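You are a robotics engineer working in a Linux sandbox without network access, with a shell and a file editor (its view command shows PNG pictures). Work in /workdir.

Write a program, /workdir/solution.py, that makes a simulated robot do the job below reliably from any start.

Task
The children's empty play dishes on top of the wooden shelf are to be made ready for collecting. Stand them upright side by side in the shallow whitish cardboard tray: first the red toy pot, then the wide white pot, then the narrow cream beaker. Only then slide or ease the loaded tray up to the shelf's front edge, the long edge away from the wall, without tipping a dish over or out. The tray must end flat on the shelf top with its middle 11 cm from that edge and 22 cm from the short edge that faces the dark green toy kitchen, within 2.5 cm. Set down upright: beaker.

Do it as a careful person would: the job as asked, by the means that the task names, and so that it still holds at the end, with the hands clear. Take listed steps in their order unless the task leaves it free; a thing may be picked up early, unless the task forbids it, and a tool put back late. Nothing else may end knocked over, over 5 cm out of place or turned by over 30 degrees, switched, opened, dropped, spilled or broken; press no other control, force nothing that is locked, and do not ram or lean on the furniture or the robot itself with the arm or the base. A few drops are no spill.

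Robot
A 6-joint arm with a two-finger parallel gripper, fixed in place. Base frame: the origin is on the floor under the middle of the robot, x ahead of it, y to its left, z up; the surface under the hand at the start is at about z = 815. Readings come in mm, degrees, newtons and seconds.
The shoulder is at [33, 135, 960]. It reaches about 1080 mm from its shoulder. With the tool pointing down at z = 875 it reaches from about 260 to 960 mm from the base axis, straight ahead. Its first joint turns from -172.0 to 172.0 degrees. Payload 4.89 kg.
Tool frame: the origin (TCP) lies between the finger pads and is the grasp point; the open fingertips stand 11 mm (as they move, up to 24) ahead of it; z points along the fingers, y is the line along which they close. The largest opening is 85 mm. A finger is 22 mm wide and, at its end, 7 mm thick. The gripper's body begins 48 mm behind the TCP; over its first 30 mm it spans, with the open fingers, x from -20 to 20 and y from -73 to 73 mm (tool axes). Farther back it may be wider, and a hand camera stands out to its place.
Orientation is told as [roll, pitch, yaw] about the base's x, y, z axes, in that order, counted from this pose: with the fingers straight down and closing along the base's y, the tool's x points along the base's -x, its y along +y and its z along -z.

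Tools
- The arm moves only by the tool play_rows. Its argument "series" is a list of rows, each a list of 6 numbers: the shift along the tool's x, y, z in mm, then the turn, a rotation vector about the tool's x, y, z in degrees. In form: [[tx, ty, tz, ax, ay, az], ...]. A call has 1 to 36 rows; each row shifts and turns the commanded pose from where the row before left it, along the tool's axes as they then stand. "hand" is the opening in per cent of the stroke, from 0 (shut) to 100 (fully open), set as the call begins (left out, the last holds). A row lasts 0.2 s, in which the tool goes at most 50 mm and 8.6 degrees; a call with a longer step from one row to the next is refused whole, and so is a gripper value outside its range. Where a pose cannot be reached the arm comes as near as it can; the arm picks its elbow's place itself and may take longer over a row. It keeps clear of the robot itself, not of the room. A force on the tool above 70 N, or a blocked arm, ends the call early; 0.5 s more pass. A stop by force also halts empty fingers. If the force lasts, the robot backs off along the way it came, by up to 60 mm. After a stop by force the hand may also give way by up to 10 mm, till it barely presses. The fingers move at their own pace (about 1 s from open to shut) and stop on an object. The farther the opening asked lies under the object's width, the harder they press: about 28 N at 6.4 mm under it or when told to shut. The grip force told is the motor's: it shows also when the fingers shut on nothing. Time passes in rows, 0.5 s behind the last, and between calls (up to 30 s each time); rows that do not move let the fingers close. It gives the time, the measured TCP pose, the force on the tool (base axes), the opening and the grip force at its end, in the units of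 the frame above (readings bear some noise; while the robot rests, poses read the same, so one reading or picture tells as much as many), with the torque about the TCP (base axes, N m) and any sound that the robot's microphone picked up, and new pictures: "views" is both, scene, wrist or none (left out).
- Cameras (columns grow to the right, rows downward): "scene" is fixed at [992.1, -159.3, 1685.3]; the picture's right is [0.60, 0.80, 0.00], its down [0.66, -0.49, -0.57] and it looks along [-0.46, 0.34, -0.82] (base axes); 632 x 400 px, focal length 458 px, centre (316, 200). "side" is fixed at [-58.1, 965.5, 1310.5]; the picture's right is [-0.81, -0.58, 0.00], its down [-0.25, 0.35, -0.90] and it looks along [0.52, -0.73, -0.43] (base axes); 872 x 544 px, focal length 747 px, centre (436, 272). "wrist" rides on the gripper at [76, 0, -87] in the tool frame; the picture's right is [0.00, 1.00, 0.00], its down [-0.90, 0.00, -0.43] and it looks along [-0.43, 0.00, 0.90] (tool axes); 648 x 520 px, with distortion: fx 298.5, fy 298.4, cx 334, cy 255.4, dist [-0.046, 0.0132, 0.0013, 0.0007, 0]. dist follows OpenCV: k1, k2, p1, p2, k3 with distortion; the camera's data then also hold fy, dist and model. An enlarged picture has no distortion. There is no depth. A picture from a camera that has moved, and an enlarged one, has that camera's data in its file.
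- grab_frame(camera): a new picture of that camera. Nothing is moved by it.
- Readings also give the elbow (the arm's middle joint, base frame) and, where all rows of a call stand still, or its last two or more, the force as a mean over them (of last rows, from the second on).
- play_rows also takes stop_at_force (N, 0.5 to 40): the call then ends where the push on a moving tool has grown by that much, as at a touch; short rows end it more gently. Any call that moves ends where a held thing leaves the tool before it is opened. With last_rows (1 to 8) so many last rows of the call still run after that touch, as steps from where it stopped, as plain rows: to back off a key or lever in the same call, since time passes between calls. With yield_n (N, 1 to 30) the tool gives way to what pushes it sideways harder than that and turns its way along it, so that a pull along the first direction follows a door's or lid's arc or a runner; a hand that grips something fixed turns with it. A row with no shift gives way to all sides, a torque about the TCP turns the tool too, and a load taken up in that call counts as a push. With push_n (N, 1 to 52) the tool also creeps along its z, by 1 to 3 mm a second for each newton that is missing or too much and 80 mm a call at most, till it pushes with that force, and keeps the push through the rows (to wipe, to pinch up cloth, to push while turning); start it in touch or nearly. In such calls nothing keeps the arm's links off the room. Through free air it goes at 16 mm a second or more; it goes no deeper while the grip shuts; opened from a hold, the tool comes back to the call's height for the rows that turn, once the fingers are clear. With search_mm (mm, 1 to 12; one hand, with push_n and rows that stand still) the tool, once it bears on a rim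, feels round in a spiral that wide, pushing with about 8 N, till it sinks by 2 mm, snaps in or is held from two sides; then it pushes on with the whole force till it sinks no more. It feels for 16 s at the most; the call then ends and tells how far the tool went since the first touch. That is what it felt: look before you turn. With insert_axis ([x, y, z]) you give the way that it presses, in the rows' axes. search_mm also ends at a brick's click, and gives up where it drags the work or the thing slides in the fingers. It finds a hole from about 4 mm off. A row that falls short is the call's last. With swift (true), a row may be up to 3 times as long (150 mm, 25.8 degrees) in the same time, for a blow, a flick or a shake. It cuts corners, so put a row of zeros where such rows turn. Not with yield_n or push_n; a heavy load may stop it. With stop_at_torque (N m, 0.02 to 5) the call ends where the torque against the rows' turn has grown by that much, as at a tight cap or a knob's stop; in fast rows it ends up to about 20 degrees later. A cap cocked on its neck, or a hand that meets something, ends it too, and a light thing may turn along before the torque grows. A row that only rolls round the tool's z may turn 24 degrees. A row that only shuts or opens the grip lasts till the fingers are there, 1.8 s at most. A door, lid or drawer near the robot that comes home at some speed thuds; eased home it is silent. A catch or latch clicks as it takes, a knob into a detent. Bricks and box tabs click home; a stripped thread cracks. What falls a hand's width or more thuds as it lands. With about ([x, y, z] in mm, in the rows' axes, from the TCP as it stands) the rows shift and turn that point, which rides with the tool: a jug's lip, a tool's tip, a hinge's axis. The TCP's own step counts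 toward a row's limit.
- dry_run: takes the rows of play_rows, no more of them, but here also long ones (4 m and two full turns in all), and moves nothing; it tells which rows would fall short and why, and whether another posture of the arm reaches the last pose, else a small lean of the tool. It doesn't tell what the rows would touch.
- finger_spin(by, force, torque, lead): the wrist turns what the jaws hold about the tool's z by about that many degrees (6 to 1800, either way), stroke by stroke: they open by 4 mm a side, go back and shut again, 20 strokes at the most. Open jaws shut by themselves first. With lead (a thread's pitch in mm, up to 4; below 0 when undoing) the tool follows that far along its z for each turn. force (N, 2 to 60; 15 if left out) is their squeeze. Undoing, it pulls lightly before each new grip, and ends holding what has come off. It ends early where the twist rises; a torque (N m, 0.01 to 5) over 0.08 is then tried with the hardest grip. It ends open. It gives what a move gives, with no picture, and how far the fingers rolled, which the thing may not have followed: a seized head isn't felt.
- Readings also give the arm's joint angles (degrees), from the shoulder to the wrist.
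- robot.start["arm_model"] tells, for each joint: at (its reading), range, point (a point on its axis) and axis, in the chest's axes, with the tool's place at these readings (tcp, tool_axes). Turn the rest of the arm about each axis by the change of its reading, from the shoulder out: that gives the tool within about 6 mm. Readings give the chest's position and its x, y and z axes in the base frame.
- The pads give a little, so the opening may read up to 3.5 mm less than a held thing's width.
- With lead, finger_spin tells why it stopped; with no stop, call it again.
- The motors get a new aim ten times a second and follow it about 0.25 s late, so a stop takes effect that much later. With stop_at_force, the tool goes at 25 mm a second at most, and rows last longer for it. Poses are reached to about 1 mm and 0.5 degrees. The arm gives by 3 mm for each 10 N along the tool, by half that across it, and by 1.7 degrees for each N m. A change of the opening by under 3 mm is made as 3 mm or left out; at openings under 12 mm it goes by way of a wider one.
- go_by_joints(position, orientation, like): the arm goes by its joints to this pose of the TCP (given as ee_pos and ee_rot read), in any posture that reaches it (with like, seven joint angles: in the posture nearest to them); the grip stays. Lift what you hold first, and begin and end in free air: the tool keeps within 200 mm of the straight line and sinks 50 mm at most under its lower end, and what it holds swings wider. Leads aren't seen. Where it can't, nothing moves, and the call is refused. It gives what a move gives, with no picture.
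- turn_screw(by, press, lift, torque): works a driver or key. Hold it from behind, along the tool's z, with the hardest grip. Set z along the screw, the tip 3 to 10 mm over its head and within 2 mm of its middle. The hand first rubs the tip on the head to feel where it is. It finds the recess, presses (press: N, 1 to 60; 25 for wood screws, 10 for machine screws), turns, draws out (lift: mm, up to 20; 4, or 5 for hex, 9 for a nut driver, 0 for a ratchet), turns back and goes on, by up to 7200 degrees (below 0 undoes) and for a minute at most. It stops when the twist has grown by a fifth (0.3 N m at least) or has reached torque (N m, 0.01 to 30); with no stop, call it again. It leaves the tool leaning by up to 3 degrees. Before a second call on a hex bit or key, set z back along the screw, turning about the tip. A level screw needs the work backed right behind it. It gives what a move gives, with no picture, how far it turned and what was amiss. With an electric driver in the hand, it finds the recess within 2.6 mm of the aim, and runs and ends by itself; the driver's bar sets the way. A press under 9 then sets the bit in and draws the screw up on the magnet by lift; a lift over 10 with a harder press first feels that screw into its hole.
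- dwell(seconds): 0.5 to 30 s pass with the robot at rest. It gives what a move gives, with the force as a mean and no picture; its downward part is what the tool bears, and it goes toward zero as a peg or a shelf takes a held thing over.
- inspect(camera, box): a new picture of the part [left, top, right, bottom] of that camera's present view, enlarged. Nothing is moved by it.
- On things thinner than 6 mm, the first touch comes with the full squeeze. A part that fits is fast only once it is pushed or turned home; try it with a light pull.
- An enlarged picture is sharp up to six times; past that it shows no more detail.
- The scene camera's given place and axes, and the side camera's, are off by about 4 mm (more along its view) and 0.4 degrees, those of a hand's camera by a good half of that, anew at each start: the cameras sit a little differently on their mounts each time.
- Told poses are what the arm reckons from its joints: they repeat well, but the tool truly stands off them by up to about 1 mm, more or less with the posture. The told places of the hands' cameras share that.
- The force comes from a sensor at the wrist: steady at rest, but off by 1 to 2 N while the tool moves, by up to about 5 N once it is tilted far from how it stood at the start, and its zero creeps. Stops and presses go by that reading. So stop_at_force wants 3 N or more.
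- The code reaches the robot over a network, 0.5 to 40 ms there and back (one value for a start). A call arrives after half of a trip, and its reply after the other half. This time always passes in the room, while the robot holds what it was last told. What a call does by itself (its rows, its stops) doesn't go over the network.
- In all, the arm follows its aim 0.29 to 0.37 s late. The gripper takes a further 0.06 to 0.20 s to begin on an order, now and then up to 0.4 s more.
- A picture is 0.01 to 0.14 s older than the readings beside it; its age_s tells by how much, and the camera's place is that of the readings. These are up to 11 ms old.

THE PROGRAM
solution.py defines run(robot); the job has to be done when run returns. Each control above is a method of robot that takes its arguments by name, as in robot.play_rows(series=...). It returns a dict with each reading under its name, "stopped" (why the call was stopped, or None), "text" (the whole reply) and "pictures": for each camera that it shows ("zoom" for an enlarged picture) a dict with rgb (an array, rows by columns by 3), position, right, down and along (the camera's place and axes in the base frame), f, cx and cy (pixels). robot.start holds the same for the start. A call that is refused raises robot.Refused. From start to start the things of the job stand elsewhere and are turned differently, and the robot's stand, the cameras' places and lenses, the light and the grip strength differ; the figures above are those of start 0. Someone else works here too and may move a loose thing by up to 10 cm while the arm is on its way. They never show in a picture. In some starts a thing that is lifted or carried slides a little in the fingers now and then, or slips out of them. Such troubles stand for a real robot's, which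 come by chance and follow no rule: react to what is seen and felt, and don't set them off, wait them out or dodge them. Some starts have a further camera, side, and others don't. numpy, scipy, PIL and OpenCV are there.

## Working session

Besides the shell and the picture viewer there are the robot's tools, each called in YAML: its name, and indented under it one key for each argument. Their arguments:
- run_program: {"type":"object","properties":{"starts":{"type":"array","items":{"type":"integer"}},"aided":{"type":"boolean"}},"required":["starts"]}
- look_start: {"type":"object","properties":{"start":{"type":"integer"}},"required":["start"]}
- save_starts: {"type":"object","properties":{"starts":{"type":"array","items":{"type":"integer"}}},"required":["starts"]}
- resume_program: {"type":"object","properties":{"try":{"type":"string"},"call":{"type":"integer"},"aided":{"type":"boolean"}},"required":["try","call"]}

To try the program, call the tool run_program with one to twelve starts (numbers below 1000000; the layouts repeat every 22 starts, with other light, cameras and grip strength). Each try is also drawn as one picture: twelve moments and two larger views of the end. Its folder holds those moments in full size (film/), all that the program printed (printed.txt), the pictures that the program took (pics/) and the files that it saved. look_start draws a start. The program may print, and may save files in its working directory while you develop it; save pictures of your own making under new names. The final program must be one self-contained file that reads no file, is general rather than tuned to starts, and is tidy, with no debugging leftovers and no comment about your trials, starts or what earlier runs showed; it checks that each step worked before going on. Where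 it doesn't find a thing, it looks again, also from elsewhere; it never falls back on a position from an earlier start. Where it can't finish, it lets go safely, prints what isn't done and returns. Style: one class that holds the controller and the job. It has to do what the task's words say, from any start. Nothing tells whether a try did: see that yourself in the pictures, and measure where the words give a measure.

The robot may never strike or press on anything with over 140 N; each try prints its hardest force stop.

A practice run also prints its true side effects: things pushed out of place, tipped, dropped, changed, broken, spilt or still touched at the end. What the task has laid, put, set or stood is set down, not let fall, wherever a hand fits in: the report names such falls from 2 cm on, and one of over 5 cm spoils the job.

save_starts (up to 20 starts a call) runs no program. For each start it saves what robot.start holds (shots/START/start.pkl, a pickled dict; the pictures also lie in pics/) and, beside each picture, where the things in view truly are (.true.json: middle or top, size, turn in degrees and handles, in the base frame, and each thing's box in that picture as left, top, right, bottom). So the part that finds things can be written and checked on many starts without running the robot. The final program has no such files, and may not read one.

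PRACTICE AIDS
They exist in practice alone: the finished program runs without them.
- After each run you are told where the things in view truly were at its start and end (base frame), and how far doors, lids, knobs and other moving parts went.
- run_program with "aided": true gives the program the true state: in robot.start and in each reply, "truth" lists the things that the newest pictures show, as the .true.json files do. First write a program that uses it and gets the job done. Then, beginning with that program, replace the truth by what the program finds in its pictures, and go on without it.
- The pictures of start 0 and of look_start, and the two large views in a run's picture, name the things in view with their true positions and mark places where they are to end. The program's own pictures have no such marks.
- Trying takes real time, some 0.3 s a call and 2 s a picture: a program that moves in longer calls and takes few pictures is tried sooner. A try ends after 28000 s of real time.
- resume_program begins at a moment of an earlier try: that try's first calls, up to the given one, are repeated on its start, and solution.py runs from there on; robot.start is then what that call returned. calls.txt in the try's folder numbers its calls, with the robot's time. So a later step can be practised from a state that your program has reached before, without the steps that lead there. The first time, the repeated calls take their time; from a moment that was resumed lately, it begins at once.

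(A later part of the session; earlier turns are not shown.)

View /workdir/runs/018_start2021/film.png

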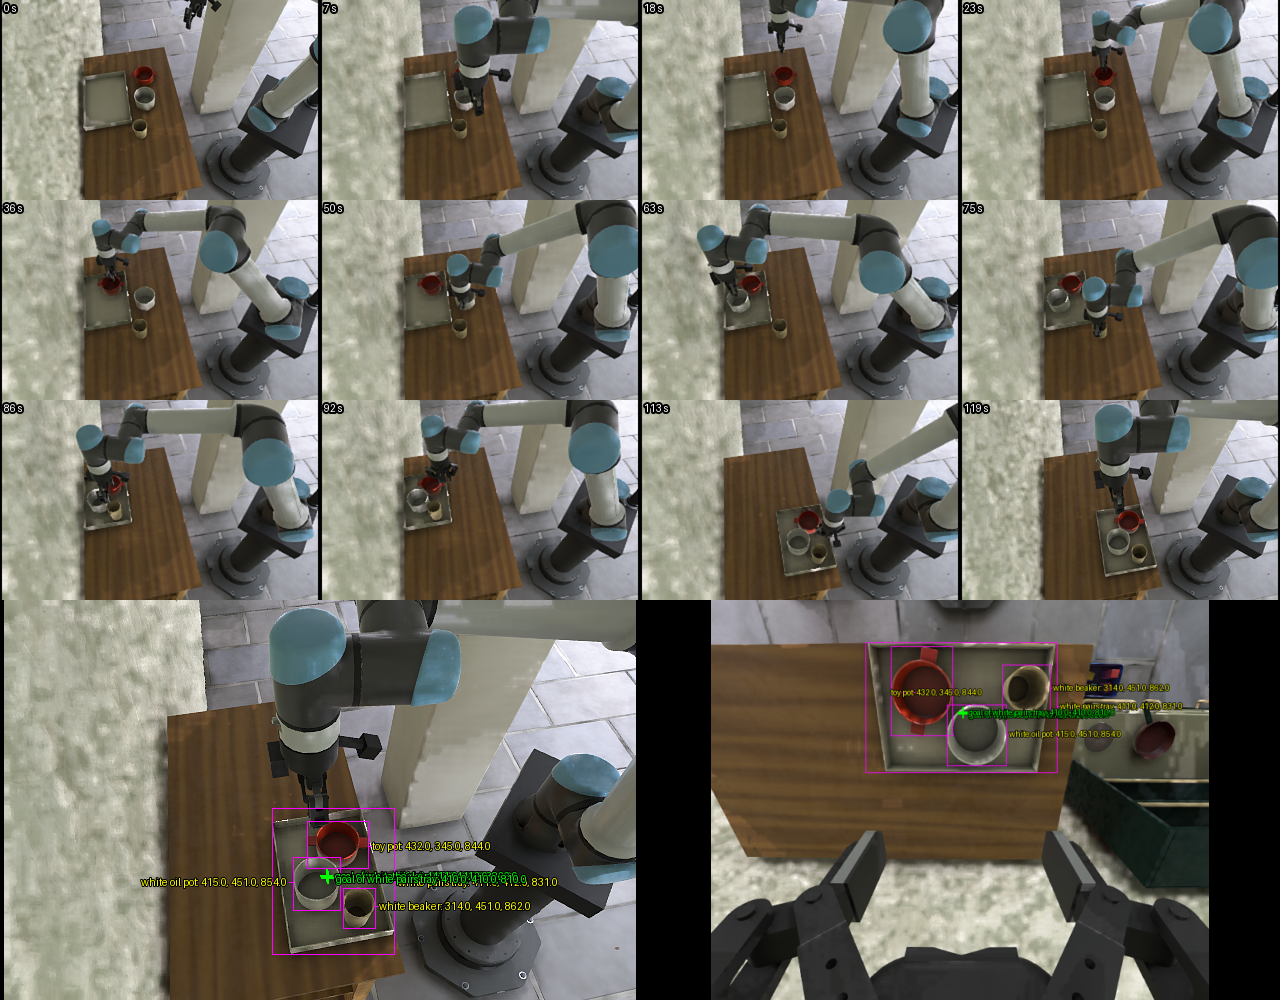

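View /workdir/runs/018_start2017/film.png

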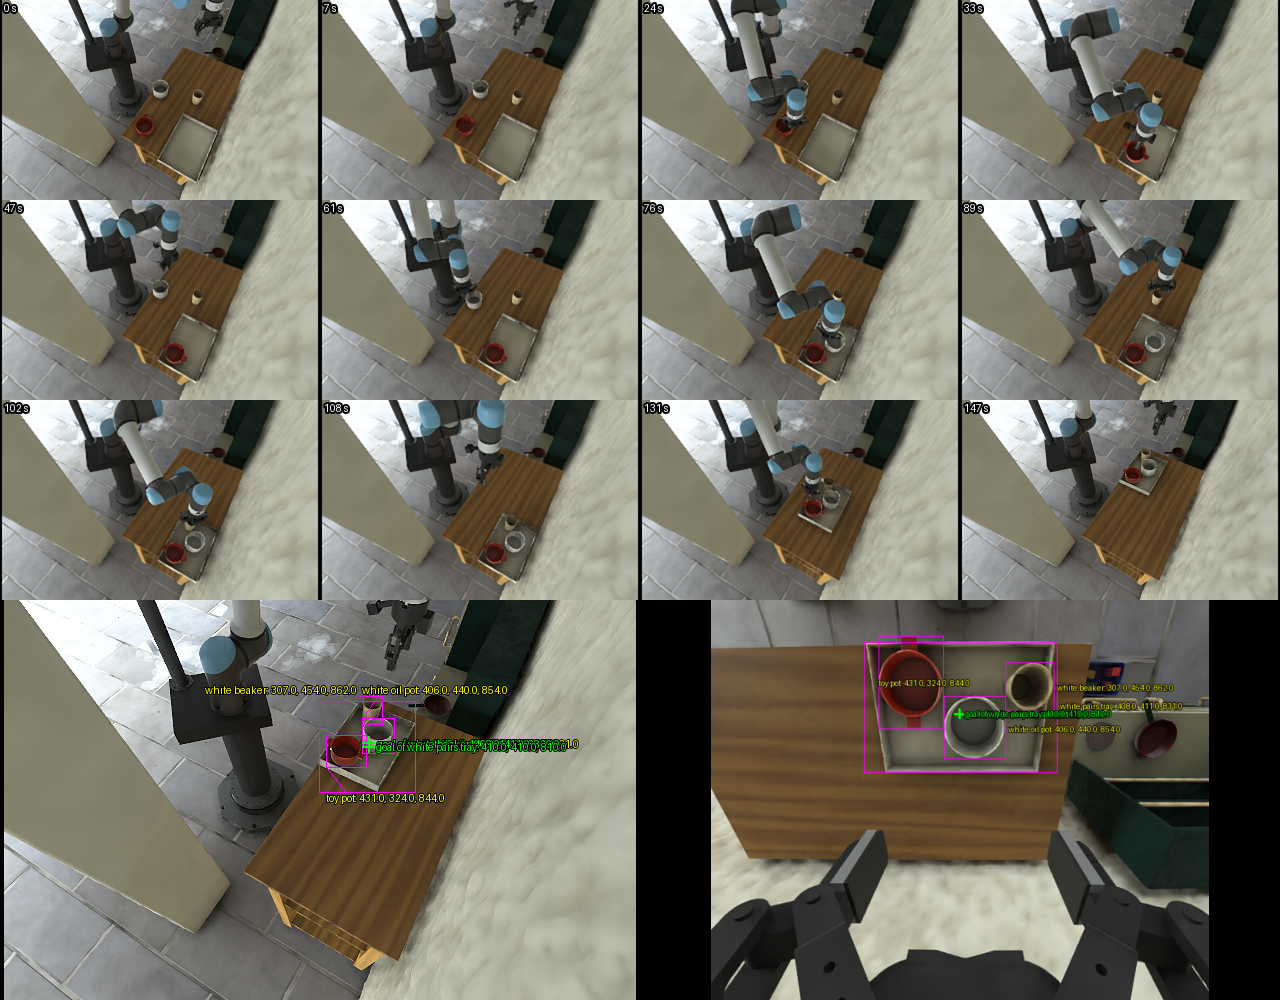

